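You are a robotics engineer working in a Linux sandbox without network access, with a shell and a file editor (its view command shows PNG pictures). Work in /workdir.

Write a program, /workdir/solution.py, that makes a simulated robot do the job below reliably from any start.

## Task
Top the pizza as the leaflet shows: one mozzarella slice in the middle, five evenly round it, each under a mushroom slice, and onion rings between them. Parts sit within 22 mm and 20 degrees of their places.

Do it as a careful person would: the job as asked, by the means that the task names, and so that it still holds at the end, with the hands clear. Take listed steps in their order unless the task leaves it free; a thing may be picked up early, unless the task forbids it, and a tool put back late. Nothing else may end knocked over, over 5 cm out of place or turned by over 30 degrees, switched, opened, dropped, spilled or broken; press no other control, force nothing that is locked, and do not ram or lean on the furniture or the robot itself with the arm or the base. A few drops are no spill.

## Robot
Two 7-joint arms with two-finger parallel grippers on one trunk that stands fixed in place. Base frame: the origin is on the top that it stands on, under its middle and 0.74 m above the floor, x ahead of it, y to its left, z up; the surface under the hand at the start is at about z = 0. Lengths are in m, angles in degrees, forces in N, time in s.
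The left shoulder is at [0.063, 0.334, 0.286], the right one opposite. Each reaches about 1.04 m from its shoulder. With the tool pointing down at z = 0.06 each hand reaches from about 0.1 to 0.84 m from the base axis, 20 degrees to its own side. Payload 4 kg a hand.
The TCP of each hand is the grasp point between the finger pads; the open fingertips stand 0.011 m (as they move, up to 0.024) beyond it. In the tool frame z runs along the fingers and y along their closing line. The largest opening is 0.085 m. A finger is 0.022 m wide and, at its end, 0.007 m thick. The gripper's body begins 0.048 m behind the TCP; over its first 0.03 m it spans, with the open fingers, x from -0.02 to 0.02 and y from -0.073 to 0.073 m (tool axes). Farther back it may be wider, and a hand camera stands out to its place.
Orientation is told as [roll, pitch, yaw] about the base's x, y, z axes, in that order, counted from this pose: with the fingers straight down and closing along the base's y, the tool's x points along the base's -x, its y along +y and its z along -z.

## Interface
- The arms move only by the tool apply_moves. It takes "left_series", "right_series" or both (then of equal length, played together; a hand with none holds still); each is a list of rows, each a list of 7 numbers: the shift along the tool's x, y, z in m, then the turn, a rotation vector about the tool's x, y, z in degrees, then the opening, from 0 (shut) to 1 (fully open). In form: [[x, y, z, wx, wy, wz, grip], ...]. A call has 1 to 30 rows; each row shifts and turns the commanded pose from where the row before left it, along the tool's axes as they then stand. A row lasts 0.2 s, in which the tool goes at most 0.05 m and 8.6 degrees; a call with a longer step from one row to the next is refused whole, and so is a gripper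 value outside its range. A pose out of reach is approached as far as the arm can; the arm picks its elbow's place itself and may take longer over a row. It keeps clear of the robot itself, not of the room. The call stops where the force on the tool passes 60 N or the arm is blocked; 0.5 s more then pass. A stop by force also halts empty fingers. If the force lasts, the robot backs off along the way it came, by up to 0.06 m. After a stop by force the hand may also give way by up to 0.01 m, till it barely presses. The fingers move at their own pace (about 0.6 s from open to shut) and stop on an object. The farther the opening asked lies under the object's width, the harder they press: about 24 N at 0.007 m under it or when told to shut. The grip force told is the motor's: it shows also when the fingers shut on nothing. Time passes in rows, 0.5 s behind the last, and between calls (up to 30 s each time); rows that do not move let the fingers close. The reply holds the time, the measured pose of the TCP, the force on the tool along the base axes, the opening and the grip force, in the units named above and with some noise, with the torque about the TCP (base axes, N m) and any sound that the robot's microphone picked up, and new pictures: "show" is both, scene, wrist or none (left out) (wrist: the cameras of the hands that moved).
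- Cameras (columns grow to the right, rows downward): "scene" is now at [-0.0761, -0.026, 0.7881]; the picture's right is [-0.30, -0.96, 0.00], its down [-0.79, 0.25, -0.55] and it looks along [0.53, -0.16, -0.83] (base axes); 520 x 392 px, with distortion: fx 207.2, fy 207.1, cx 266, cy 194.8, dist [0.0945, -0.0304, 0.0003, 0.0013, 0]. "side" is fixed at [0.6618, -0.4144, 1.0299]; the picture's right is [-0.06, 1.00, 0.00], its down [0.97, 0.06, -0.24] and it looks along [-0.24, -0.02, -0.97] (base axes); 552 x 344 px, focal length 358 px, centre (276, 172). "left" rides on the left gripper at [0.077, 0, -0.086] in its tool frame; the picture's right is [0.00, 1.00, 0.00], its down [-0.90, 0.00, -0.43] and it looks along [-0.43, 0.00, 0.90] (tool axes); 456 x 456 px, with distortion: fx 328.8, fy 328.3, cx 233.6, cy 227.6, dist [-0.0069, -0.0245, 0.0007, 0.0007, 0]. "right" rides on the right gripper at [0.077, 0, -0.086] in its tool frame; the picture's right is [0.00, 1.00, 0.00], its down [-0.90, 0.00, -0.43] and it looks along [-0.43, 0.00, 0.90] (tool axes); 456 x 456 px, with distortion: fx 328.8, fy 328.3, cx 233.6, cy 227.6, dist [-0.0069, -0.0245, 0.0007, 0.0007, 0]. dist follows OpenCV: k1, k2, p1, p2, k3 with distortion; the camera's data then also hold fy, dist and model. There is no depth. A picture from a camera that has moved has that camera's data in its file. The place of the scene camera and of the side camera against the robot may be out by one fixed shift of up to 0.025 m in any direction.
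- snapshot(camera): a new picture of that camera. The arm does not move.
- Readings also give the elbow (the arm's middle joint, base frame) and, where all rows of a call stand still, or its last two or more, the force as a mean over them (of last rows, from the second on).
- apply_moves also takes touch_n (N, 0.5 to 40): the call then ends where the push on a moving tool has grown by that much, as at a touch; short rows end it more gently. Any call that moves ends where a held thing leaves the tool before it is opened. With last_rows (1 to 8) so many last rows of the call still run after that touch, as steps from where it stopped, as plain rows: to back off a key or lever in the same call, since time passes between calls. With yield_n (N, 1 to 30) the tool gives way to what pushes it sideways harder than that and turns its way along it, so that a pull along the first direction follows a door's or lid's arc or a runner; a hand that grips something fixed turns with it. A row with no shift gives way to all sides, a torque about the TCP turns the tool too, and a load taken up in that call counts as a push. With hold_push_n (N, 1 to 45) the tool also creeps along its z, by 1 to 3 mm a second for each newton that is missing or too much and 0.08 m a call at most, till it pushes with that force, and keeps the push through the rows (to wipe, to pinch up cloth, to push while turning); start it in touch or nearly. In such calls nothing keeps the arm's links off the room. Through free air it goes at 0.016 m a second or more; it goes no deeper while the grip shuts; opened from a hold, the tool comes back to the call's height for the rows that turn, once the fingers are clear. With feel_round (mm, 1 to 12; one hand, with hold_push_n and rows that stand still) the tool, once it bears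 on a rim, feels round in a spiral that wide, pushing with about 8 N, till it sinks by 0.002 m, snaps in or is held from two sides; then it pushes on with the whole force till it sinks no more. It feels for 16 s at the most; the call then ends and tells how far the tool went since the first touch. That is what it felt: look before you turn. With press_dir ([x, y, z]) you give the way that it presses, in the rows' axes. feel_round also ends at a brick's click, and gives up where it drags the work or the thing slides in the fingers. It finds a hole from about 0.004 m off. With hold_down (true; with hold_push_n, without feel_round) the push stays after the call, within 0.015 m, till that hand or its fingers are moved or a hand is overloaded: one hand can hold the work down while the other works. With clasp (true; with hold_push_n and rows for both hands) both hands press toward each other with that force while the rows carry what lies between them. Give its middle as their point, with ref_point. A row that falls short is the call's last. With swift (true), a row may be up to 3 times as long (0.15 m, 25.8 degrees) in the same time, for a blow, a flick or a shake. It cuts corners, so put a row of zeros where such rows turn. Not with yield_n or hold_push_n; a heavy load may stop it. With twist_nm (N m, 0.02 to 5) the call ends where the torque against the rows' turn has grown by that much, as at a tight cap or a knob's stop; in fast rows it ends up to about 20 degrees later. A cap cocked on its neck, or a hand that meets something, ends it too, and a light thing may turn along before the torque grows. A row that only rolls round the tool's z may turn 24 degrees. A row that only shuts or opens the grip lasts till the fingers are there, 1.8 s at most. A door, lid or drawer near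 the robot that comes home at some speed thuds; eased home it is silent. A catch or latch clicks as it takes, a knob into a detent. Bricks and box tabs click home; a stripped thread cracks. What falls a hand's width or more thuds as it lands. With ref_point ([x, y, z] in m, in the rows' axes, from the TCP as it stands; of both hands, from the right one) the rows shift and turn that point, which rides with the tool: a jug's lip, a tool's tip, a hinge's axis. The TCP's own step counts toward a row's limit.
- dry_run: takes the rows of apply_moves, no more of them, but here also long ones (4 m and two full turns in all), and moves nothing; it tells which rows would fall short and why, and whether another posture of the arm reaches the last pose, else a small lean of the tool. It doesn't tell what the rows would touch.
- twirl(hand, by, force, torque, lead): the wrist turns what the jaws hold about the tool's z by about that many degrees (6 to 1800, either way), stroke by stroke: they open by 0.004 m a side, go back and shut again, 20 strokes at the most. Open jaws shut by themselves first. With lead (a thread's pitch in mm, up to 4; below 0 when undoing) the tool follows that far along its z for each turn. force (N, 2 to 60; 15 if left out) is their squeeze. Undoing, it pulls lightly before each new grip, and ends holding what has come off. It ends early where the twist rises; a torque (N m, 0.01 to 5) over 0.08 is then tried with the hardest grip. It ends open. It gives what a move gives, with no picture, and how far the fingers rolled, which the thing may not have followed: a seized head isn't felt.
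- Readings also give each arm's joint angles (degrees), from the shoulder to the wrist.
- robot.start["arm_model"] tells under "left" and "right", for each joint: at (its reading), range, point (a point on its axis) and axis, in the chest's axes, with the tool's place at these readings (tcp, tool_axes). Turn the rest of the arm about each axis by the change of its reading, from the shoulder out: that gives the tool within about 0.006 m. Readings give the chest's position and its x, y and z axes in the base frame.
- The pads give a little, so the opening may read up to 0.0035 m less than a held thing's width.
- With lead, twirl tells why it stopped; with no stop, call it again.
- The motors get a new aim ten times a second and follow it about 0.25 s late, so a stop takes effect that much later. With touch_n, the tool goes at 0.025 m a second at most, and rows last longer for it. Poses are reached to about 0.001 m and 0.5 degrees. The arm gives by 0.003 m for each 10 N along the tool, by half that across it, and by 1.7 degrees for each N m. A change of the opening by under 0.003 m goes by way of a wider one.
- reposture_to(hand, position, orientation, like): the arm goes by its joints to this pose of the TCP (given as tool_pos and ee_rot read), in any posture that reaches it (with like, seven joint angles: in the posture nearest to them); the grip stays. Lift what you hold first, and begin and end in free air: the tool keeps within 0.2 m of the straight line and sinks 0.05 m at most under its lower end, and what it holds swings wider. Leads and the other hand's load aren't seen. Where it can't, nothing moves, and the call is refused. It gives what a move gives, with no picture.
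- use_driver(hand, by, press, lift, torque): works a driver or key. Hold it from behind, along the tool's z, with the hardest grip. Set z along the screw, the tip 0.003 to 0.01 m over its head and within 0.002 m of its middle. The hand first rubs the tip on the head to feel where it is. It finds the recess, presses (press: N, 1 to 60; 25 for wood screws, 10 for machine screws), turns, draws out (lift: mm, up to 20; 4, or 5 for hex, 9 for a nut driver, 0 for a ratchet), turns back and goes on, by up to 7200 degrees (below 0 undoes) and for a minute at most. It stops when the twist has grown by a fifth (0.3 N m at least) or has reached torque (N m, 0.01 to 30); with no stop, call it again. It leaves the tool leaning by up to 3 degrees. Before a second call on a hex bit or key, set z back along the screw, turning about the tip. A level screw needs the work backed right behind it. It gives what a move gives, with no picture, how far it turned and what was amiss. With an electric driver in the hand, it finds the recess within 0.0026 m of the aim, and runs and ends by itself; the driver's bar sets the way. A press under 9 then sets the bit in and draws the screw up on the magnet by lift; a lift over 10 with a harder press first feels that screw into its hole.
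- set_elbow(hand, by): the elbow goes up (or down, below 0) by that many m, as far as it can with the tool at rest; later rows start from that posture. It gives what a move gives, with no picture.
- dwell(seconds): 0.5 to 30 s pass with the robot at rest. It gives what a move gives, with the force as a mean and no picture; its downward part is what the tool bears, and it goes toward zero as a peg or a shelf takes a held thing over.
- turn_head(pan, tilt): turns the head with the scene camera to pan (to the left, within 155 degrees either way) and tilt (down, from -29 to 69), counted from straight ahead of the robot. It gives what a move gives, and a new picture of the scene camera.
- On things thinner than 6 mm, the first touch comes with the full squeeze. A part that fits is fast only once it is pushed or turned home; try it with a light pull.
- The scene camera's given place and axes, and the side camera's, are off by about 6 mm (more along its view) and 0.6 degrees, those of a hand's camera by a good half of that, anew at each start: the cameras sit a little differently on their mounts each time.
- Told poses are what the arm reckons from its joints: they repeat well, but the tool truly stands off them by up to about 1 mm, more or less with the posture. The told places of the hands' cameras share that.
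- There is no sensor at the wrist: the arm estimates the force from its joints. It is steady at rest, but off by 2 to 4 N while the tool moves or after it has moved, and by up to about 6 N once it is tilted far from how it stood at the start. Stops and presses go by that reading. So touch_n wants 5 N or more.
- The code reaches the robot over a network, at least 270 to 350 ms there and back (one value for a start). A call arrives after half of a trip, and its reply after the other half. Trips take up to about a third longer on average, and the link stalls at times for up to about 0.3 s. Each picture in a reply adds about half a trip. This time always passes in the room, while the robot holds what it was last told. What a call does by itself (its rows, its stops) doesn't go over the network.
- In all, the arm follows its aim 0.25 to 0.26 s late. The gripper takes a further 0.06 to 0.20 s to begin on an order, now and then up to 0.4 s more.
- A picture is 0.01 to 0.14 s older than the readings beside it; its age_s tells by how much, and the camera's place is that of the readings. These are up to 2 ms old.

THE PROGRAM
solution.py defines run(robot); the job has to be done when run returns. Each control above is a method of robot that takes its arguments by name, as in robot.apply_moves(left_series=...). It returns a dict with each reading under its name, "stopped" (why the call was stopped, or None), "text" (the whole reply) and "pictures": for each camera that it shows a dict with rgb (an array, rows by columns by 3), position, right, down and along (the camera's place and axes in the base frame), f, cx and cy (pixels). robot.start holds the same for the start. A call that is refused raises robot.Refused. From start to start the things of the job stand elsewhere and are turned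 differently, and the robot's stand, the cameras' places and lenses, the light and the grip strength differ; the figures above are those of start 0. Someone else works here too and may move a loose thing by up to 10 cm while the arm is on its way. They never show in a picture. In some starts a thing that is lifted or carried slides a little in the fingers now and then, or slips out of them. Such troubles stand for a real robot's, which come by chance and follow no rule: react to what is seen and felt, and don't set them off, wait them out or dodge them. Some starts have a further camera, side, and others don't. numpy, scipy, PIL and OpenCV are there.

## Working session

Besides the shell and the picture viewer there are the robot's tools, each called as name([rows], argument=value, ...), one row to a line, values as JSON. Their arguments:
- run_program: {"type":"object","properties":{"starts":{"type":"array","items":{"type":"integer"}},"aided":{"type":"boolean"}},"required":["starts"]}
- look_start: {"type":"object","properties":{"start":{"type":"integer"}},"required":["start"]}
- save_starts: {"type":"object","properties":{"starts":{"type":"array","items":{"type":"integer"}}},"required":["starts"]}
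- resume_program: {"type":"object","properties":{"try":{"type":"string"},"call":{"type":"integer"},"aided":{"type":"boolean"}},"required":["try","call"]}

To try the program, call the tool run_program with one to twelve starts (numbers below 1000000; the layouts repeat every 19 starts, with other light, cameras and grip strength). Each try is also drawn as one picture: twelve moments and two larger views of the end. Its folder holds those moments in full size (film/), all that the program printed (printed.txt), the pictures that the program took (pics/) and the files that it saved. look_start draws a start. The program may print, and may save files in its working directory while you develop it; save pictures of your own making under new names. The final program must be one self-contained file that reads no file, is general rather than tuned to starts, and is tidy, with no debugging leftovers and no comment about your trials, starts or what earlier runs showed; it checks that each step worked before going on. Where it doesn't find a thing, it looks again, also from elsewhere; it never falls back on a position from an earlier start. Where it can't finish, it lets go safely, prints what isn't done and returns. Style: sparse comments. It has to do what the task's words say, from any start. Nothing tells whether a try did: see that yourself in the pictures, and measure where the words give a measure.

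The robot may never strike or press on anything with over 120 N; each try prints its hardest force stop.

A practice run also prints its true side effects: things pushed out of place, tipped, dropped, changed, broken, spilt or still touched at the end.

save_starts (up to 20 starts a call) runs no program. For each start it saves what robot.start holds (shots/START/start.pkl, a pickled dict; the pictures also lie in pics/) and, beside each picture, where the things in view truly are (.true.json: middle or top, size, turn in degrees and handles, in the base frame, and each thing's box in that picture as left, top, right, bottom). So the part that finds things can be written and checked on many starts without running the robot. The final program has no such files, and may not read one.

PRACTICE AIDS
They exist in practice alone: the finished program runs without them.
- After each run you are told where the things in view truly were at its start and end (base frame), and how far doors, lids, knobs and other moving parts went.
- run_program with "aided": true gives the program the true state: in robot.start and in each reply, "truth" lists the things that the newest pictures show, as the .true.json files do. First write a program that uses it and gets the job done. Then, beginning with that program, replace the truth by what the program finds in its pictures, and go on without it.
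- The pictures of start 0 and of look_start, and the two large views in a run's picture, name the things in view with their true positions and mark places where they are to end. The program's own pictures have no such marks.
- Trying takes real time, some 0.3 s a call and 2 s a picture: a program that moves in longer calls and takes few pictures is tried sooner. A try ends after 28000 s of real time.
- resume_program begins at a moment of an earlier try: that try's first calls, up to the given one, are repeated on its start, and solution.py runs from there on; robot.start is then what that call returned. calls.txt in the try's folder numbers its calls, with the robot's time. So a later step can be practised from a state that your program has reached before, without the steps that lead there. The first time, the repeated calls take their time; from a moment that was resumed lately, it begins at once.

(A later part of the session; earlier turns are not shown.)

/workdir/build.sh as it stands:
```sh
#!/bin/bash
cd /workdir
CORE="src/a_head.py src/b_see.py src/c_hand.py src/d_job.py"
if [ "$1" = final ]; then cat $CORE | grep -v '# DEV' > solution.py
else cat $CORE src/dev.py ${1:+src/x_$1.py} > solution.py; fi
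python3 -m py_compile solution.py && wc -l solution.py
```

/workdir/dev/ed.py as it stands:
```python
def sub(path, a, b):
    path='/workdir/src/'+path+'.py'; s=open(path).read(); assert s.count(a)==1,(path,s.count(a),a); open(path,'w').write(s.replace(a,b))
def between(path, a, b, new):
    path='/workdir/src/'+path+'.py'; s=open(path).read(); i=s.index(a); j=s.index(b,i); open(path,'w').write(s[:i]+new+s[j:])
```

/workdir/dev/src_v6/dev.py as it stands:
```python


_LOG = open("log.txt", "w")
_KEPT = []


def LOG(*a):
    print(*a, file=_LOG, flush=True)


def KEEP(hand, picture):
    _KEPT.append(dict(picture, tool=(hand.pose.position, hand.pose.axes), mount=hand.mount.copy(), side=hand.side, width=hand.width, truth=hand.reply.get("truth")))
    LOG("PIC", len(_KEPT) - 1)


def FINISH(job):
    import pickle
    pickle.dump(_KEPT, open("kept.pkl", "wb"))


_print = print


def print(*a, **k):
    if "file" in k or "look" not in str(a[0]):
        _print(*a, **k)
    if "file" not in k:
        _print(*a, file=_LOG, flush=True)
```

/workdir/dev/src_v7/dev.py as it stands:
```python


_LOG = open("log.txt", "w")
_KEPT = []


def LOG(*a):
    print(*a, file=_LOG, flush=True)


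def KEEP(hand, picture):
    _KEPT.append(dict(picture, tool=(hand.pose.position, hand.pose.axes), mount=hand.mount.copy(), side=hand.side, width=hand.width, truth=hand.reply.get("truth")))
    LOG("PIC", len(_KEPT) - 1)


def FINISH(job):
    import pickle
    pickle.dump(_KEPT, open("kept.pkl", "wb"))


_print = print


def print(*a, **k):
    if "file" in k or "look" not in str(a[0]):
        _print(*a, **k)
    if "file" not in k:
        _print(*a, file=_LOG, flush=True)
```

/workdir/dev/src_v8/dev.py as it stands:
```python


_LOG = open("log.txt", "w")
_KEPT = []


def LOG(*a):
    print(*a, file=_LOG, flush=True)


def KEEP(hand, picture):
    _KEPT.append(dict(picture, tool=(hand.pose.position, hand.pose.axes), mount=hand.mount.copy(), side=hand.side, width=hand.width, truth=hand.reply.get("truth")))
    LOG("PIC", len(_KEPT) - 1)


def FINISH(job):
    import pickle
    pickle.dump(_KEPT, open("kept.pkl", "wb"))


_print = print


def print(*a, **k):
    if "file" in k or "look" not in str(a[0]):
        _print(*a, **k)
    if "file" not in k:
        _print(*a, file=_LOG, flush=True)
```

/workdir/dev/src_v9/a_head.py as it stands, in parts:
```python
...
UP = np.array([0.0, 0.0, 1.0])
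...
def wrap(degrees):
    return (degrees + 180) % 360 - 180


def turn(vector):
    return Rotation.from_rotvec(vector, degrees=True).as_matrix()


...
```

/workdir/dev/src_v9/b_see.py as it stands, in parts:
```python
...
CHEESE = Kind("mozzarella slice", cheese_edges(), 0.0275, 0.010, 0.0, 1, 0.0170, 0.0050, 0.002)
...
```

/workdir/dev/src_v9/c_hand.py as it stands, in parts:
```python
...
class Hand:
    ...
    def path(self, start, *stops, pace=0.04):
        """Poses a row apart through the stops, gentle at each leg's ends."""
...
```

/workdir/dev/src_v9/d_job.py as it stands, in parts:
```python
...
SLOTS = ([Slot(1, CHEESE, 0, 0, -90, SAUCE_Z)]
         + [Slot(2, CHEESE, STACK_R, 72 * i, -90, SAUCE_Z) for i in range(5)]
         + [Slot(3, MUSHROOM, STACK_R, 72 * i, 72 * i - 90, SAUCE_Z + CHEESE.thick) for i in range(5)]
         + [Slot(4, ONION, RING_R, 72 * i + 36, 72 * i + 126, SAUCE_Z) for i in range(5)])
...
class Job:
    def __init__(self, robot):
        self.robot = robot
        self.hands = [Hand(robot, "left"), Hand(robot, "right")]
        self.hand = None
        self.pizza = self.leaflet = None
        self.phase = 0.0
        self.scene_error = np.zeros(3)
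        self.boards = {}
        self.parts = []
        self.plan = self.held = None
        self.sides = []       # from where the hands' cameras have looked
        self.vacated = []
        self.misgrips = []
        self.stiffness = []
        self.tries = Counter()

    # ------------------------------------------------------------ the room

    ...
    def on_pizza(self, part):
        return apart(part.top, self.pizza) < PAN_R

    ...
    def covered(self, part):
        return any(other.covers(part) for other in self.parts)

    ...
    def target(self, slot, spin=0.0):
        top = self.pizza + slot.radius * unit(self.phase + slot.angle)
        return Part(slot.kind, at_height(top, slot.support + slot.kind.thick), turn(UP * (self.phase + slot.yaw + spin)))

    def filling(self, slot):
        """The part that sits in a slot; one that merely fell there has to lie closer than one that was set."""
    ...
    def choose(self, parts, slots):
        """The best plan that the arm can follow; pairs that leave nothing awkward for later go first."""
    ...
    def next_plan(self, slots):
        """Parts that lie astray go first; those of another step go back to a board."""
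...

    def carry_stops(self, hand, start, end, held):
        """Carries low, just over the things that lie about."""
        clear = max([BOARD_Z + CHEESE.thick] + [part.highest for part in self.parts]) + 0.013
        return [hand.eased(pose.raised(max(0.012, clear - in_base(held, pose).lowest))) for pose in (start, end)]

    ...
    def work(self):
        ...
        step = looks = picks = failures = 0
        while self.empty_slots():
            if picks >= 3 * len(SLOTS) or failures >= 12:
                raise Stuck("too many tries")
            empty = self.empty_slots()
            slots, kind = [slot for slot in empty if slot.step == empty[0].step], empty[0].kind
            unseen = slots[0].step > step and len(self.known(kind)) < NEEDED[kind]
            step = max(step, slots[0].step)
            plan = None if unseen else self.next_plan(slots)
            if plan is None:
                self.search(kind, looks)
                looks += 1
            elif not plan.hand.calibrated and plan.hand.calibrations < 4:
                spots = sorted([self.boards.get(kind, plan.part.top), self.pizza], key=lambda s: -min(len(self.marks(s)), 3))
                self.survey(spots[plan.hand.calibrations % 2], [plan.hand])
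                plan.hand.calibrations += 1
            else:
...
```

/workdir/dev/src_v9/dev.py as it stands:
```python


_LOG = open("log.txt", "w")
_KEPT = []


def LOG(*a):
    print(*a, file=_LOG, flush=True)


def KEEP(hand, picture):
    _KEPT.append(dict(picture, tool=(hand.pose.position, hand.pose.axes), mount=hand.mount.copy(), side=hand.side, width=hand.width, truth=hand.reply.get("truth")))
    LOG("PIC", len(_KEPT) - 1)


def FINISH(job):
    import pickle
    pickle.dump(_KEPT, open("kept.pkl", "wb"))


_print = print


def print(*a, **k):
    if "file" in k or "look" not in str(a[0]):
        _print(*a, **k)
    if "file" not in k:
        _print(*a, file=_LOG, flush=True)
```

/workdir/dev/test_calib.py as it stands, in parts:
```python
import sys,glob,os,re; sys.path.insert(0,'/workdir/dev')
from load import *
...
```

```bash
cd /workdir && python3 - <<'E'
import sys; sys.path.insert(0,'/workdir/dev')
from ed import *
sub('d_job','''        self.tries = Counter()
''','''        self.tries = Counter()
        self.judged = set()   # slots whose cheese has had its turn checked
''')
sub('d_job','''    def carry_stops(self, hand, start, end, held):
''','''    def straightening(self):
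        """A plan to set a slice of cheese down once more, where it has come to lie turned."""
        for slot in SLOTS:
            part = self.filling(slot)
            if slot.kind is CHEESE and slot not in self.judged and part is not None and not self.covered(part):
                self.judged.add(slot)
                if abs(wrap(part.yaw - self.target(slot).yaw)) > 15:
                    LOG("STRAIGHTEN", (part.top * 1000).round(), round(part.yaw))  # DEV
                    return self.choose([part], [slot])
        return None

    def carry_stops(self, hand, start, end, held):
''')
sub('d_job','plan = None if unseen else self.next_plan(slots)','plan = None if unseen else self.straightening() or self.next_plan(slots)')
E
cat > src/x_turned.py <<'E'


_note = Job.note


def _misread(self, *a, **k):
    out = _note(self, *a, **k)
    for i, part in enumerate(self.parts):
        if part.kind is CHEESE and not self.on_pizza(part) and not part.reread:
            part.axes = part.axes @ turn(UP * (144, -144, 72, -40, 180, 0)[i % 6])
            part.reread = True
    return out


Job.note = _misread
E
./build.sh turned
```

```text
1482 solution.py
```

run_program(starts=[151,162,164], aided=true)

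```text
start 151: the program ran to its end; ended at 593 s after 256 calls; force stops 0; side effects: none; picture: runs/050_start151/film.png
truly, at the start (base frame, m): pizza base middle [0.345, 0.034, 0.008], turned -89.0 degrees; mozzarella slice middle [0.285, 0.346, 0.017], turned 111.0 degrees; mozzarella slice middle [0.288, 0.258, 0.017], turned 178.0 degrees; mozzarella slice middle [0.375, 0.348, 0.017], turned -115.0 degrees; mozzarella slice middle [0.378, 0.26, 0.017], turned -48.0 degrees; mozzarella slice middle [0.481, 0.348, 0.017], turned 154.0 degrees; mozzarella slice middle [0.468, 0.262, 0.017], turned 86.0 degrees; mushroom slice middle [0.263, -0.182, 0.017], turned 110.0 degrees; mushroom slice middle [0.262, -0.249, 0.017], turned 177.0 degrees; mushroom slice middle [0.262, -0.318, 0.017], turned -116.0 degrees; mushroom slice middle [0.334, -0.182, 0.017], turned -49.0 degrees; mushroom slice middle [0.334, -0.25, 0.017], turned 18.0 degrees; onion ring middle [0.406, -0.182, 0.017], turned 110.0 degrees; onion ring middle [0.406, -0.25, 0.017], turned 177.0 degrees; onion ring middle [0.406, -0.318, 0.017], turned -116.0 degrees; onion ring middle [0.478, -0.182, 0.017], turned -49.0 degrees
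truly, at the end (base frame, m): pizza base middle [0.345, 0.034, 0.008], turned -89.0 degrees; mozzarella slice middle [0.283, -0.01, 0.015], turned -89.0 degrees; mozzarella slice middle [0.368, 0.106, 0.015], turned -94.0 degrees; mozzarella slice middle [0.344, 0.033, 0.015], turned -152.0 degrees; mozzarella slice middle [0.42, 0.033, 0.015], turned -91.0 degrees; mozzarella slice middle [0.283, 0.078, 0.015], turned -90.0 degrees; mozzarella slice middle [0.367, -0.037, 0.015], turned -91.0 degrees; mushroom slice middle [0.283, -0.011, 0.024], turned 125.0 degrees; mushroom slice middle [0.367, -0.038, 0.024], turned -162.0 degrees; mushroom slice middle [0.42, 0.033, 0.024], turned -91.0 degrees; mushroom slice middle [0.368, 0.104, 0.024], turned -19.0 degrees; mushroom slice middle [0.285, 0.077, 0.024], turned 53.0 degrees; onion ring middle [0.424, 0.089, 0.015], turned 130.0 degrees; onion ring middle [0.315, -0.057, 0.015], turned -170.0 degrees; onion ring middle [0.247, 0.035, 0.015], turned -55.0 degrees; onion ring middle [0.422, -0.024, 0.015], turned -41.0 degrees
The pizza is topped.

start 162: the program ran to its end; ended at 526 s after 232 calls; force stops 0; side effects: none; picture: runs/050_start162/film.png
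truly, at the start (base frame, m): pizza base middle [0.4, -0.176, 0.008], turned -45.0 degrees; mozzarella slice middle [0.127, -0.01, 0.017], turned 156.0 degrees; mozzarella slice middle [0.191, -0.071, 0.017], turned -137.0 degrees; mozzarella slice middle [0.19, 0.055, 0.017], turned -70.0 degrees; mozzarella slice middle [0.253, -0.006, 0.017], turned -3.0 degrees; mozzarella slice middle [0.252, 0.12, 0.017], turned 64.0 degrees; mozzarella slice middle [0.315, 0.059, 0.017], turned 131.0 degrees; mushroom slice middle [0.502, -0.415, 0.017], turned 157.0 degrees; mushroom slice middle [0.551, -0.462, 0.017], turned -136.0 degrees; mushroom slice middle [0.6, -0.509, 0.017], turned -69.0 degrees; mushroom slice middle [0.551, -0.363, 0.017], turned -2.0 degrees; mushroom slice middle [0.601, -0.41, 0.017], turned 65.0 degrees; onion ring middle [0.601, -0.311, 0.017], turned 157.0 degrees; onion ring middle [0.65, -0.358, 0.017], turned -136.0 degrees; onion ring middle [0.699, -0.404, 0.017], turned -69.0 degrees; onion ring middle [0.65, -0.258, 0.017], turned -2.0 degrees
truly, at the end (base frame, m): pizza base middle [0.4, -0.176, 0.008], turned -45.0 degrees; mozzarella slice middle [0.466, -0.211, 0.015], turned -43.0 degrees; mozzarella slice middle [0.453, -0.121, 0.015], turned -43.0 degrees; mozzarella slice middle [0.327, -0.188, 0.015], turned -47.0 degrees; mozzarella slice middle [0.366, -0.109, 0.015], turned -47.0 degrees; mozzarella slice middle [0.39, -0.248, 0.015], turned -46.0 degrees; mozzarella slice middle [0.398, -0.175, 0.015], turned 46.0 degrees; mushroom slice middle [0.388, -0.25, 0.024], turned 172.0 degrees; mushroom slice middle [0.466, -0.209, 0.024], turned -117.0 degrees; mushroom slice middle [0.452, -0.123, 0.024], turned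 -44.0 degrees; mushroom slice middle [0.366, -0.11, 0.024], turned 28.0 degrees; mushroom slice middle [0.325, -0.188, 0.024], turned 100.0 degrees; onion ring middle [0.494, -0.161, 0.015], turned -134.0 degrees; onion ring middle [0.332, -0.244, 0.015], turned -153.0 degrees; onion ring middle [0.414, -0.081, 0.015], turned -46.0 degrees; onion ring middle [0.443, -0.261, 0.015], turned 10.0 degrees
The pizza is topped.

start 164: the program ran to its end; ended at 597 s after 257 calls; force stops 0; side effects: none; picture: runs/050_start164/film.png
truly, at the start (base frame, m): pizza base middle [0.36, 0.021, 0.008], turned -90.0 degrees; mozzarella slice middle [0.284, 0.358, 0.017], turned 108.0 degrees; mozzarella slice middle [0.281, 0.27, 0.017], turned 175.0 degrees; mozzarella slice middle [0.374, 0.355, 0.017], turned -118.0 degrees; mozzarella slice middle [0.371, 0.267, 0.017], turned -51.0 degrees; mozzarella slice middle [0.464, 0.352, 0.017], turned 16.0 degrees; mozzarella slice middle [0.461, 0.264, 0.017], turned 83.0 degrees; mushroom slice middle [0.258, -0.204, 0.017], turned 113.0 degrees; mushroom slice middle [0.26, -0.272, 0.017], turned 180.0 degrees; mushroom slice middle [0.263, -0.34, 0.017], turned -113.0 degrees; mushroom slice middle [0.329, -0.202, 0.017], turned -46.0 degrees; mushroom slice middle [0.332, -0.27, 0.017], turned 21.0 degrees; onion ring middle [0.401, -0.198, 0.017], turned 113.0 degrees; onion ring middle [0.404, -0.266, 0.017], turned 180.0 degrees; onion ring middle [0.407, -0.334, 0.017], turned -113.0 degrees; onion ring middle [0.473, -0.195, 0.017], turned -46.0 degrees
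truly, at the end (base frame, m): pizza base middle [0.36, 0.021, 0.008], turned -90.0 degrees; mozzarella slice middle [0.383, 0.094, 0.015], turned -91.0 degrees; mozzarella slice middle [0.301, 0.065, 0.015], turned -92.0 degrees; mozzarella slice middle [0.299, -0.023, 0.015], turned -91.0 degrees; mozzarella slice middle [0.436, 0.019, 0.015], turned -89.0 degrees; mozzarella slice middle [0.36, 0.022, 0.015], turned -88.0 degrees; mozzarella slice middle [0.382, -0.053, 0.015], turned -89.0 degrees; mushroom slice middle [0.3, -0.024, 0.024], turned 126.0 degrees; mushroom slice middle [0.384, -0.053, 0.024], turned -162.0 degrees; mushroom slice middle [0.436, 0.02, 0.024], turned -90.0 degrees; mushroom slice middle [0.383, 0.092, 0.024], turned -17.0 degrees; mushroom slice middle [0.299, 0.064, 0.024], turned 54.0 degrees; onion ring middle [0.265, 0.021, 0.015], turned 160.0 degrees; onion ring middle [0.437, -0.035, 0.015], turned -157.0 degrees; onion ring middle [0.438, 0.077, 0.015], turned -18.0 degrees; onion ring middle [0.33, -0.07, 0.015], turned -34.0 degrees
The pizza is topped.
```

```bash
cd /workdir && for s in 151 162 164; do echo == $s; grep -E "PLAN|STRAI|TURN|looking|slipped" runs/050_start$s/log.txt | grep -v -E "mushroom|onion" | cut -c1-150; done; grep -n -m1 -B3 -A22 "^PLAN" runs/050_start162/log.txt | cut -c1-200
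```

```text
== 151
PLAN left mozzarella slice [374. 348.  22.] tilt 0 angle 225 slot 1 0 twist -2 1 lean 0.0 0.0 cost 0.0
STRAIGHTEN [344.  34.  20.] -159
PLAN left mozzarella slice [344.  34.  20.] tilt 0 angle 255 slot 1 0 twist -37 31 lean 0.0 0.0 cost 0.8
The mozzarella slice slipped out of the fingers; looking for it.
PLAN left mozzarella slice [466. 262.  22.] tilt 0 angle 195 slot 2 288 twist -32 -25 lean 0.0 0.0 cost 0.1
STRAIGHTEN [367. -38.  20.] 54
PLAN left mozzarella slice [367. -38.  20.] tilt 0 angle 150 slot 2 288 twist 75 -70 lean 0.0 0.0 cost 1.9
PLAN left mozzarella slice [480. 349.  22.] tilt 0 angle 240 slot 2 144 twist -5 19 lean 0.0 0.0 cost 0.3
STRAIGHTEN [283.  78.  20.] 126
PLAN left mozzarella slice [283.  78.  20.] tilt 0 angle 285 slot 2 144 twist -80 64 lean 0.0 0.0 cost 1.9
PLAN left mozzarella slice [286. 257.  22.] tilt 0 angle 345 slot 2 72 twist 1 111 lean 1.5 1.5 cost 2.2
PLAN left mozzarella slice [376. 260.  22.] tilt 0 angle 315 slot 2 0 twist -80 85 lean 0.0 0.0 cost 2.2
STRAIGHTEN [417.  34.  20.] 90
PLAN left mozzarella slice [417.  34.  20.] tilt 0 angle 315 slot 2 0 twist -95 85 lean 0.0 0.0 cost 2.5
PLAN left mozzarella slice [284. 345.  22.] tilt 0 angle 105 slot 2 216 twist -7 -108 lean 4.3 4.2 cost 3.3
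STRAIGHTEN [281. -10.  20.] -51
PLAN left mozzarella slice [281. -10.  20.] tilt 0 angle 180 slot 2 216 twist 6 -33 lean 0.0 0.0 cost 0.4
== 162
PLAN left mozzarella slice [315.  58.  22.] tilt 0 angle 165 slot 1 0 twist 18 -3 lean 0.0 0.0 cost 0.2
STRAIGHTEN [ 398. -175.   20.] 105
PLAN left mozzarella slice [ 398. -175.   20.] tilt 0 angle 90 slot 1 0 twist 72 -78 lean 0.0 0.0 cost 2.0
The mozzarella slice slipped out of the fingers; looking for it.
PLAN left mozzarella slice [253.  -6.  22.] tilt 0 angle 135 slot 2 72 twist 19 -34 lean 0.0 0.0 cost 0.6
PLAN left mozzarella slice [190.  54.  22.] tilt 0 angle 75 slot 2 144 twist 72 -86 lean 0.0 0.0 cost 2.1
STRAIGHTEN [ 328. -188.   20.] 135
PLAN left mozzarella slice [ 328. -188.   20.] tilt 0 angle 75 slot 2 144 twist 93 -86 lean 0.0 0.0 cost 2.5
PLAN left mozzarella slice [192. -71.  22.] tilt 0 angle 225 slot 2 0 twist -58 50 lean 0.0 0.0 cost 2.3
STRAIGHTEN [ 453. -123.   20.] -9
PLAN left mozzarella slice [ 453. -123.   20.] tilt 0 angle 150 slot 2 0 twist 11 -25 lean 0.0 0.0 cost 0.4
PLAN left mozzarella slice [252. 119.  22.] tilt 0 angle 120 slot 2 216 twist 55 -44 lean 0.0 0.0 cost 2.7
PLAN left mozzarella slice [128. -11.  22.] tilt 0 angle 195 slot 2 288 twist -38 24 lean 0.0 0.0 cost 5.3
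STRAIGHTEN [ 467. -209.   20.] -117
PLAN right mozzarella slice [ 467. -209.   20.] tilt 0 angle 285 slot 2 288 twist -29 43 lean 0.0 0.0 cost 0.8
== 164
PLAN left mozzarella slice [463. 353.  22.] tilt 0 angle 195 slot 1 0 twist 27 -29 lean 0.0 0.0 cost 0.6
PLAN left mozzarella slice [373. 355.  22.] tilt 0 angle 165 slot 2 288 twist 41 -55 lean 0.0 0.0 cost 1.2
The mozzarella slice was not found as expected; looking again.
PLAN left mozzarella slice [372. 267.  22.] tilt 0 angle 240 slot 2 0 twist -16 10 lean 0.0 0.0 cost 0.3
STRAIGHTEN [436.  20.  20.] -54
PLAN left mozzarella slice [436.  20.  20.] tilt 0 angle 210 slot 2 0 twist 16 -20 lean 0.0 0.0 cost 0.4
PLAN left mozzarella slice [447. 339.  22.] tilt 0 angle 150 slot 2 216 twist 63 -64 lean 0.0 0.0 cost 1.6
The mozzarella slice slipped out of the fingers; looking for it.
PLAN left mozzarella slice [314.   4.  24.] tilt 10 angle 135 slot 2 216 twist 74 -79 lean 9.8 0.0 cost 2.1
PLAN left mozzarella slice [462. 265.  22.] tilt 0 angle 150 slot 2 288 twist 61 -70 lean 0.0 0.0 cost 1.7
PLAN left mozzarella slice [281. 269.  22.] tilt 0 angle 270 slot 2 144 twist -8 48 lean 2.8 2.7 cost 1.8
STRAIGHTEN [300.  65.  20.] -159
PLAN left mozzarella slice [300.  65.  20.] tilt 0 angle 255 slot 2 144 twist -36 33 lean 0.0 0.0 cost 0.8
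PLAN left mozzarella slice [283. 358.  22.] tilt 0 angle 30 slot 2 72 twist -12 157 lean 3.8 3.7 cost 5.6
STRAIGHTEN [383.  95.  20.] -123
PLAN right mozzarella slice [383.  95.  20.] tilt 0 angle 345 slot 2 72 twist -11 22 lean 0.0 0.0 cost 0.4
29-   mushroom slice []
30-   onion ring []
31-dry run: every row is in reach
32:PLAN left mozzarella slice [315.  58.  22.] tilt 0 angle 165 slot 1 0 twist 18 -3 lean 0.0 0.0 cost 0.2
33-dry run: every row is in reach
34-left at [315.  58.  53.] tw 18 miss [ 0.6 -0.7 -0.9] 0.1 q [ 52  33   7 120  -8  28  -8] sw 3 t 49.5 
35-PIC 4
36-   hover [ 1.5 -1.   0.1] -0.0 score 0.91
37-left at [317.  57.  34.] tw 18 miss [ 0.3 -0.7 -0.1] 0.2 q [ 51  35   6 120  -9  25  -8] sw 3 t 52.3 
38-   grip 0.0536 7.3
39-left at [ 400. -177.   57.] tw -3 miss [0.6 0.6 0.4] 0.1 q [57 54  2 67 -1 59  5] sw 0 t 56.9 
40-PIC 5
41-   in hand [ 0.6 -0.3 -0.1] 0.0 score 0.82
42-   sauce edge 29 of 29
43-left at [ 400. -177.   32.] tw -3 miss [-0.4 -0.2  0.1] 0.2 q [56 56  1 68 -2 55  5] sw 0 t 60.3 
44-   set 0.0536 6.7
45-dry run: every row is in reach
46-left at [ 400. -177.  250.] tw -3 miss [-0.8 -0.4  0.1] 0.2 q [56 45  1 50  0 86  4] sw 1 t 64.6 
47-PIC 6
48-pizza [ 400.  -175.9   10. ] share 1.00
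49-   mozzarella slice [(398, -175, 20, 105, 0.94), (253, -6, 22, 3, 0.94)]
50-   mushroom slice []
51-   onion ring []
52-STRAIGHTEN [ 398. -175.   20.] 105
53-dry run: every row is in reach
54-PLAN left mozzarella slice [ 398. -175.   20.] tilt 0 angle 90 slot 1 0 twist 72 -78 lean 0.0 0.0 cost 2.0
```

```bash
cd /workdir && python3 - <<'E'
import sys; sys.path.insert(0,'/workdir/dev')
from ed import *
sub('d_job','''        self.judged = set()   # slots whose cheese has had its turn checked
''','''        self.straightened = Counter()
''')
between('d_job','    def straightening(self):','    def carry_stops(','''    def straightening(self):
        """A plan to set the last slice of cheese down once more, if it has come to lie turned."""
        slot = self.plan and self.plan.slot
        part = self.filling(slot) if slot in SLOTS and slot.kind is CHEESE else None
        if part is None or self.straightened[slot] >= 3 or abs(wrap(part.yaw - self.target(slot).yaw)) < 15:
            return None
        self.straightened[slot] += 1
        LOG("STRAIGHTEN", (part.top * 1000).round(), round(part.yaw))  # DEV
        return self.choose([part], [slot])

''')
E
./build.sh turned
```

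```text
1481 solution.py
```

run_program(starts=[151,162,165], aided=true)

```text
start 151: the program ran to its end; ended at 572 s after 249 calls; force stops 0; side effects: none; picture: runs/051_start151/film.png
truly, at the start (base frame, m): pizza base middle [0.345, 0.034, 0.008], turned -89.0 degrees; mozzarella slice middle [0.285, 0.346, 0.017], turned 111.0 degrees; mozzarella slice middle [0.288, 0.258, 0.017], turned 178.0 degrees; mozzarella slice middle [0.375, 0.348, 0.017], turned -115.0 degrees; mozzarella slice middle [0.378, 0.26, 0.017], turned -48.0 degrees; mozzarella slice middle [0.481, 0.348, 0.017], turned 154.0 degrees; mozzarella slice middle [0.468, 0.262, 0.017], turned 86.0 degrees; mushroom slice middle [0.263, -0.182, 0.017], turned 110.0 degrees; mushroom slice middle [0.262, -0.249, 0.017], turned 177.0 degrees; mushroom slice middle [0.262, -0.318, 0.017], turned -116.0 degrees; mushroom slice middle [0.334, -0.182, 0.017], turned -49.0 degrees; mushroom slice middle [0.334, -0.25, 0.017], turned 18.0 degrees; onion ring middle [0.406, -0.182, 0.017], turned 110.0 degrees; onion ring middle [0.406, -0.25, 0.017], turned 177.0 degrees; onion ring middle [0.406, -0.318, 0.017], turned -116.0 degrees; onion ring middle [0.478, -0.182, 0.017], turned -49.0 degrees
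truly, at the end (base frame, m): pizza base middle [0.345, 0.034, 0.008], turned -89.0 degrees; mozzarella slice middle [0.284, -0.01, 0.015], turned -92.0 degrees; mozzarella slice middle [0.368, 0.107, 0.015], turned -89.0 degrees; mozzarella slice middle [0.344, 0.035, 0.015], turned -93.0 degrees; mozzarella slice middle [0.419, 0.033, 0.015], turned -91.0 degrees; mozzarella slice middle [0.282, 0.078, 0.015], turned -94.0 degrees; mozzarella slice middle [0.366, -0.036, 0.015], turned -92.0 degrees; mushroom slice middle [0.283, -0.01, 0.024], turned 126.0 degrees; mushroom slice middle [0.368, -0.038, 0.024], turned -163.0 degrees; mushroom slice middle [0.419, 0.033, 0.024], turned -91.0 degrees; mushroom slice middle [0.369, 0.107, 0.024], turned -18.0 degrees; mushroom slice middle [0.284, 0.078, 0.024], turned 54.0 degrees; onion ring middle [0.422, 0.089, 0.015], turned 129.0 degrees; onion ring middle [0.315, -0.057, 0.015], turned -170.0 degrees; onion ring middle [0.249, 0.035, 0.015], turned -55.0 degrees; onion ring middle [0.421, -0.024, 0.015], turned -41.0 degrees
The pizza is topped.

start 162: the program ran to its end; ended at 533 s after 233 calls; force stops 0; side effects: none; picture: runs/051_start162/film.png
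truly, at the start (base frame, m): pizza base middle [0.4, -0.176, 0.008], turned -45.0 degrees; mozzarella slice middle [0.127, -0.01, 0.017], turned 156.0 degrees; mozzarella slice middle [0.191, -0.071, 0.017], turned -137.0 degrees; mozzarella slice middle [0.19, 0.055, 0.017], turned -70.0 degrees; mozzarella slice middle [0.253, -0.006, 0.017], turned -3.0 degrees; mozzarella slice middle [0.252, 0.12, 0.017], turned 64.0 degrees; mozzarella slice middle [0.315, 0.059, 0.017], turned 131.0 degrees; mushroom slice middle [0.502, -0.415, 0.017], turned 157.0 degrees; mushroom slice middle [0.551, -0.462, 0.017], turned -136.0 degrees; mushroom slice middle [0.6, -0.509, 0.017], turned -69.0 degrees; mushroom slice middle [0.551, -0.363, 0.017], turned -2.0 degrees; mushroom slice middle [0.601, -0.41, 0.017], turned 65.0 degrees; onion ring middle [0.601, -0.311, 0.017], turned 157.0 degrees; onion ring middle [0.65, -0.358, 0.017], turned -136.0 degrees; onion ring middle [0.699, -0.404, 0.017], turned -69.0 degrees; onion ring middle [0.65, -0.258, 0.017], turned -2.0 degrees
truly, at the end (base frame, m): pizza base middle [0.4, -0.176, 0.008], turned -45.0 degrees; mozzarella slice middle [0.468, -0.21, 0.015], turned -43.0 degrees; mozzarella slice middle [0.452, -0.12, 0.015], turned -46.0 degrees; mozzarella slice middle [0.328, -0.187, 0.015], turned -47.0 degrees; mozzarella slice middle [0.366, -0.107, 0.015], turned -46.0 degrees; mozzarella slice middle [0.391, -0.249, 0.015], turned -43.0 degrees; mozzarella slice middle [0.4, -0.176, 0.015], turned -46.0 degrees; mushroom slice middle [0.389, -0.249, 0.024], turned 172.0 degrees; mushroom slice middle [0.467, -0.209, 0.024], turned -117.0 degrees; mushroom slice middle [0.452, -0.123, 0.024], turned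 -44.0 degrees; mushroom slice middle [0.366, -0.109, 0.024], turned 27.0 degrees; mushroom slice middle [0.327, -0.187, 0.024], turned 99.0 degrees; onion ring middle [0.494, -0.161, 0.015], turned -134.0 degrees; onion ring middle [0.332, -0.244, 0.015], turned -152.0 degrees; onion ring middle [0.415, -0.081, 0.015], turned -46.0 degrees; onion ring middle [0.444, -0.261, 0.015], turned 10.0 degrees
The pizza is topped.

start 165: the program ran to its end; ended at 588 s after 254 calls; force stops 0; side effects: none; picture: runs/051_start165/film.png
truly, at the start (base frame, m): pizza base middle [0.336, -0.249, 0.008], turned -46.0 degrees; mozzarella slice middle [0.043, -0.113, 0.017], turned 155.0 degrees; mozzarella slice middle [0.105, -0.176, 0.017], turned -138.0 degrees; mozzarella slice middle [0.107, -0.05, 0.017], turned -71.0 degrees; mozzarella slice middle [0.169, -0.113, 0.017], turned -4.0 degrees; mozzarella slice middle [0.171, 0.013, 0.017], turned 63.0 degrees; mozzarella slice middle [0.233, -0.049, 0.017], turned 130.0 degrees; mushroom slice middle [0.428, -0.482, 0.017], turned 153.0 degrees; mushroom slice middle [0.474, -0.532, 0.017], turned -140.0 degrees; mushroom slice middle [0.52, -0.583, 0.017], turned -73.0 degrees; mushroom slice middle [0.481, -0.434, 0.017], turned -6.0 degrees; mushroom slice middle [0.528, -0.484, 0.017], turned 61.0 degrees; onion ring middle [0.534, -0.385, 0.017], turned 153.0 degrees; onion ring middle [0.58, -0.435, 0.017], turned -140.0 degrees; onion ring middle [0.626, -0.485, 0.017], turned -73.0 degrees; onion ring middle [0.587, -0.336, 0.017], turned -6.0 degrees
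truly, at the end (base frame, m): pizza base middle [0.336, -0.249, 0.008], turned -46.0 degrees; mozzarella slice middle [0.262, -0.263, 0.015], turned -40.0 degrees; mozzarella slice middle [0.403, -0.282, 0.015], turned -46.0 degrees; mozzarella slice middle [0.326, -0.324, 0.015], turned -41.0 degrees; mozzarella slice middle [0.387, -0.195, 0.015], turned -46.0 degrees; mozzarella slice middle [0.336, -0.25, 0.015], turned -44.0 degrees; mozzarella slice middle [0.301, -0.183, 0.015], turned -44.0 degrees; mushroom slice middle [0.326, -0.323, 0.024], turned 172.0 degrees; mushroom slice middle [0.404, -0.283, 0.024], turned -116.0 degrees; mushroom slice middle [0.388, -0.195, 0.024], turned -43.0 degrees; mushroom slice middle [0.301, -0.183, 0.024], turned 28.0 degrees; mushroom slice middle [0.262, -0.263, 0.024], turned 100.0 degrees; onion ring middle [0.381, -0.335, 0.015], turned 167.0 degrees; onion ring middle [0.431, -0.233, 0.015], turned -43.0 degrees; onion ring middle [0.248, -0.208, 0.015], turned -24.0 degrees; onion ring middle [0.267, -0.32, 0.015], turned -8.0 degrees
The pizza is topped.
```

```bash
cd /workdir && for s in 151 162 165; do echo == $s; grep -E "PLAN|STRAI|TURN|looking|slipped" runs/051_start$s/log.txt | grep -v -E "PLAN.*(mushroom|onion)" | cut -c1-110; done
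```

```text
== 151
PLAN left mozzarella slice [374. 348.  22.] tilt 0 angle 225 slot 1 0 twist -2 1 lean 0.0 0.0 cost 0.0
STRAIGHTEN [343.  34.  20.] -159
PLAN left mozzarella slice [343.  34.  20.] tilt 0 angle 255 slot 1 0 twist -37 31 lean 0.0 0.0 cost 0.8
PLAN left mozzarella slice [466. 262.  22.] tilt 0 angle 195 slot 2 288 twist -32 -25 lean 0.0 0.0 cost 0.1
STRAIGHTEN [366. -36.  20.] 54
PLAN left mozzarella slice [366. -36.  20.] tilt 0 angle 150 slot 2 288 twist 75 -70 lean 0.0 0.0 cost 1.9
PLAN left mozzarella slice [480. 349.  22.] tilt 0 angle 240 slot 2 144 twist -5 19 lean 0.0 0.0 cost 0.3
STRAIGHTEN [283.  79.  20.] 129
PLAN left mozzarella slice [283.  79.  20.] tilt 0 angle 285 slot 2 144 twist -77 64 lean 0.0 0.0 cost 1.8
PLAN left mozzarella slice [286. 257.  22.] tilt 0 angle 345 slot 2 72 twist 1 111 lean 1.5 1.5 cost 2.2
PLAN left mozzarella slice [376. 260.  22.] tilt 0 angle 315 slot 2 0 twist -80 85 lean 0.0 0.0 cost 2.2
STRAIGHTEN [417.  34.  20.] 90
PLAN left mozzarella slice [417.  34.  20.] tilt 0 angle 315 slot 2 0 twist -95 85 lean 0.0 0.0 cost 2.5
PLAN left mozzarella slice [283. 345.  22.] tilt 0 angle 105 slot 2 216 twist -4 -108 lean 4.3 4.2 cost 3.1
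STRAIGHTEN [281. -10.  20.] -51
PLAN left mozzarella slice [281. -10.  20.] tilt 0 angle 180 slot 2 216 twist 6 -33 lean 0.0 0.0 cost 0.4
== 162
PLAN left mozzarella slice [315.  57.  22.] tilt 0 angle 195 slot 1 0 twist -21 27 lean 0.0 0.0 cost 0.5
STRAIGHTEN [ 401. -175.   20.] 171
PLAN left mozzarella slice [ 401. -175.   20.] tilt 0 angle 240 slot 1 0 twist -73 72 lean 0.0 0.0 cost 1.9
PLAN left mozzarella slice [255.  -8.  22.] tilt 0 angle 150 slot 2 72 twist 28 -19 lean 0.0 0.0 cost 0.5
PLAN left mozzarella slice [191.  53.  22.] tilt 0 angle 75 slot 2 144 twist 72 -86 lean 0.0 0.0 cost 2.1
STRAIGHTEN [ 329. -189.   20.] 132
PLAN left mozzarella slice [ 329. -189.   20.] tilt 0 angle 75 slot 2 144 twist 90 -86 lean 0.0 0.0 cost 2.5
PLAN left mozzarella slice [192. -71.  22.] tilt 0 angle 225 slot 2 0 twist -58 50 lean 0.0 0.0 cost 2.2
STRAIGHTEN [ 452. -124.   20.] -6
PLAN left mozzarella slice [ 452. -124.   20.] tilt 0 angle 180 slot 2 0 twist 44 5 lean 0.0 0.0 cost 0.5
PLAN left mozzarella slice [252. 117.  22.] tilt 0 angle 120 slot 2 216 twist 52 -44 lean 0.0 0.0 cost 2.7
PLAN left mozzarella slice [129. -11.  22.] tilt 0 angle 195 slot 2 288 twist -38 24 lean 0.0 0.0 cost 5.3
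STRAIGHTEN [ 467. -209.   20.] -117
PLAN right mozzarella slice [ 467. -209.   20.] tilt 0 angle 285 slot 2 288 twist -29 43 lean 0.0 0.0 cost 0.8
== 165
PLAN left mozzarella slice [171.  13.  22.] tilt 0 angle 105 slot 1 0 twist 60 -54 lean 0.0 0.0 cost 2.2
PLAN left mozzarella slice [232. -50.  22.] tilt 0 angle 90 slot 2 72 twist 68 -68 lean 0.0 0.0 cost 1.8
STRAIGHTEN [ 301. -184.   20.] -6
PLAN left mozzarella slice [ 301. -184.   20.] tilt 0 angle 135 slot 2 72 twist 14 -23 lean 0.0 0.0 cost 0.4
PLAN right mozzarella slice [ 169. -114.   22.] tilt 0 angle 270 slot 2 0 twist -13 23 lean 0.0 0.0 cost 0.4
STRAIGHTEN [ 387. -196.   20.] -6
PLAN right mozzarella slice [ 387. -196.   20.] tilt 0 angle 225 slot 2 0 twist 16 -22 lean 0.0 0.0 cost 0.4
PLAN right mozzarella slice [106. -48.  22.] tilt 0 angle 135 slot 2 216 twist -53 -91 lean 0.0 0.0 cost 2.2
STRAIGHTEN [ 328. -323.   20.] 171
PLAN right mozzarella slice [ 328. -323.   20.] tilt 0 angle 300 slot 2 216 twist -71 74 lean 0.0 0.0 cost 1.9
PLAN right mozzarella slice [ 104. -173.   22.] tilt 0 angle 75 slot 2 288 twist 0 -157 lean 14.5 14.5 cost 8.
STRAIGHTEN [ 403. -283.   20.] 6
PLAN right mozzarella slice [ 403. -283.   20.] tilt 0 angle 210 slot 2 288 twist 27 -22 lean 0.0 0.0 cost 0.6
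PLAN right mozzarella slice [  42. -112.   22.] tilt 0 angle 105 slot 2 144 twist -160 -138 lean 4.3 5.9 cost 
STRAIGHTEN [ 262. -262.   20.] 99
PLAN left mozzarella slice [ 262. -262.   20.] tilt 0 angle 75 slot 2 144 twist 66 -77 lean 0.0 0.0 cost 5.0
```

```bash
cd /workdir && ./build.sh final && cp solution.py dev/final_v5.py && diff dev/final_v4.py solution.py; grep -n -E "LOG|KEEP|FINISH|DEV|open\(|pickle|truth" solution.py; python3 -m pyflakes solution.py 2>/dev/null; head -30 solution.py
```

```text
1415 solution.py
750a751
>         self.straightened = Counter()
1211a1213,1221
>     def straightening(self):
>         """A plan to set the last slice of cheese down once more, if it has come to lie turned."""
>         slot = self.plan and self.plan.slot
>         part = self.filling(slot) if slot in SLOTS and slot.kind is CHEESE else None
>         if part is None or self.straightened[slot] >= 3 or abs(wrap(part.yaw - self.target(slot).yaw)) < 15:
>             return None
>         self.straightened[slot] += 1
>         return self.choose([part], [slot])
> 
1366c1376
<             plan = None if unseen else self.next_plan(slots)
---
>             plan = None if unseen else self.straightening() or self.next_plan(slots)
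"""Top the pizza as its leaflet shows: mozzarella, then mushrooms, then onion rings."""
from collections import Counter
from dataclasses import dataclass, replace

import cv2
import numpy as np
from scipy.ndimage import map_coordinates
from scipy.optimize import least_squares, linear_sum_assignment, minimize
from scipy.spatial.transform import Rotation

UP = np.array([0.0, 0.0, 1.0])
TOOL_DOWN = np.diag([-1.0, 1.0, -1.0])

# Sizes of the things, in m.
BOARD_Z, SAUCE_Z, CRUST_Z, RIM_Z = 0.012, 0.010, 0.016, 0.009
SAUCE_R, CRUST_R, PAN_R = 0.122, 0.130, 0.150
PAN_PROFILE = np.array([(SAUCE_R, SAUCE_Z), (CRUST_R - 0.003, CRUST_Z), (CRUST_R + 0.005, CRUST_Z),
                        (CRUST_R + 0.010, RIM_Z), (PAN_R + 0.001, RIM_Z), (PAN_R + 0.002, 0)])
STACK_R, RING_R = 0.075, 0.096
LEAFLET_W, LEAFLET_H, LEAFLET_SLOPE = 0.42, 0.297, 60.0


def unit(degrees):
    a = np.radians(degrees)
    return np.stack([np.cos(a), np.sin(a), 0 * a], -1)


def bearing(v):
    return float(np.degrees(np.arctan2(v[1], v[0])))
```

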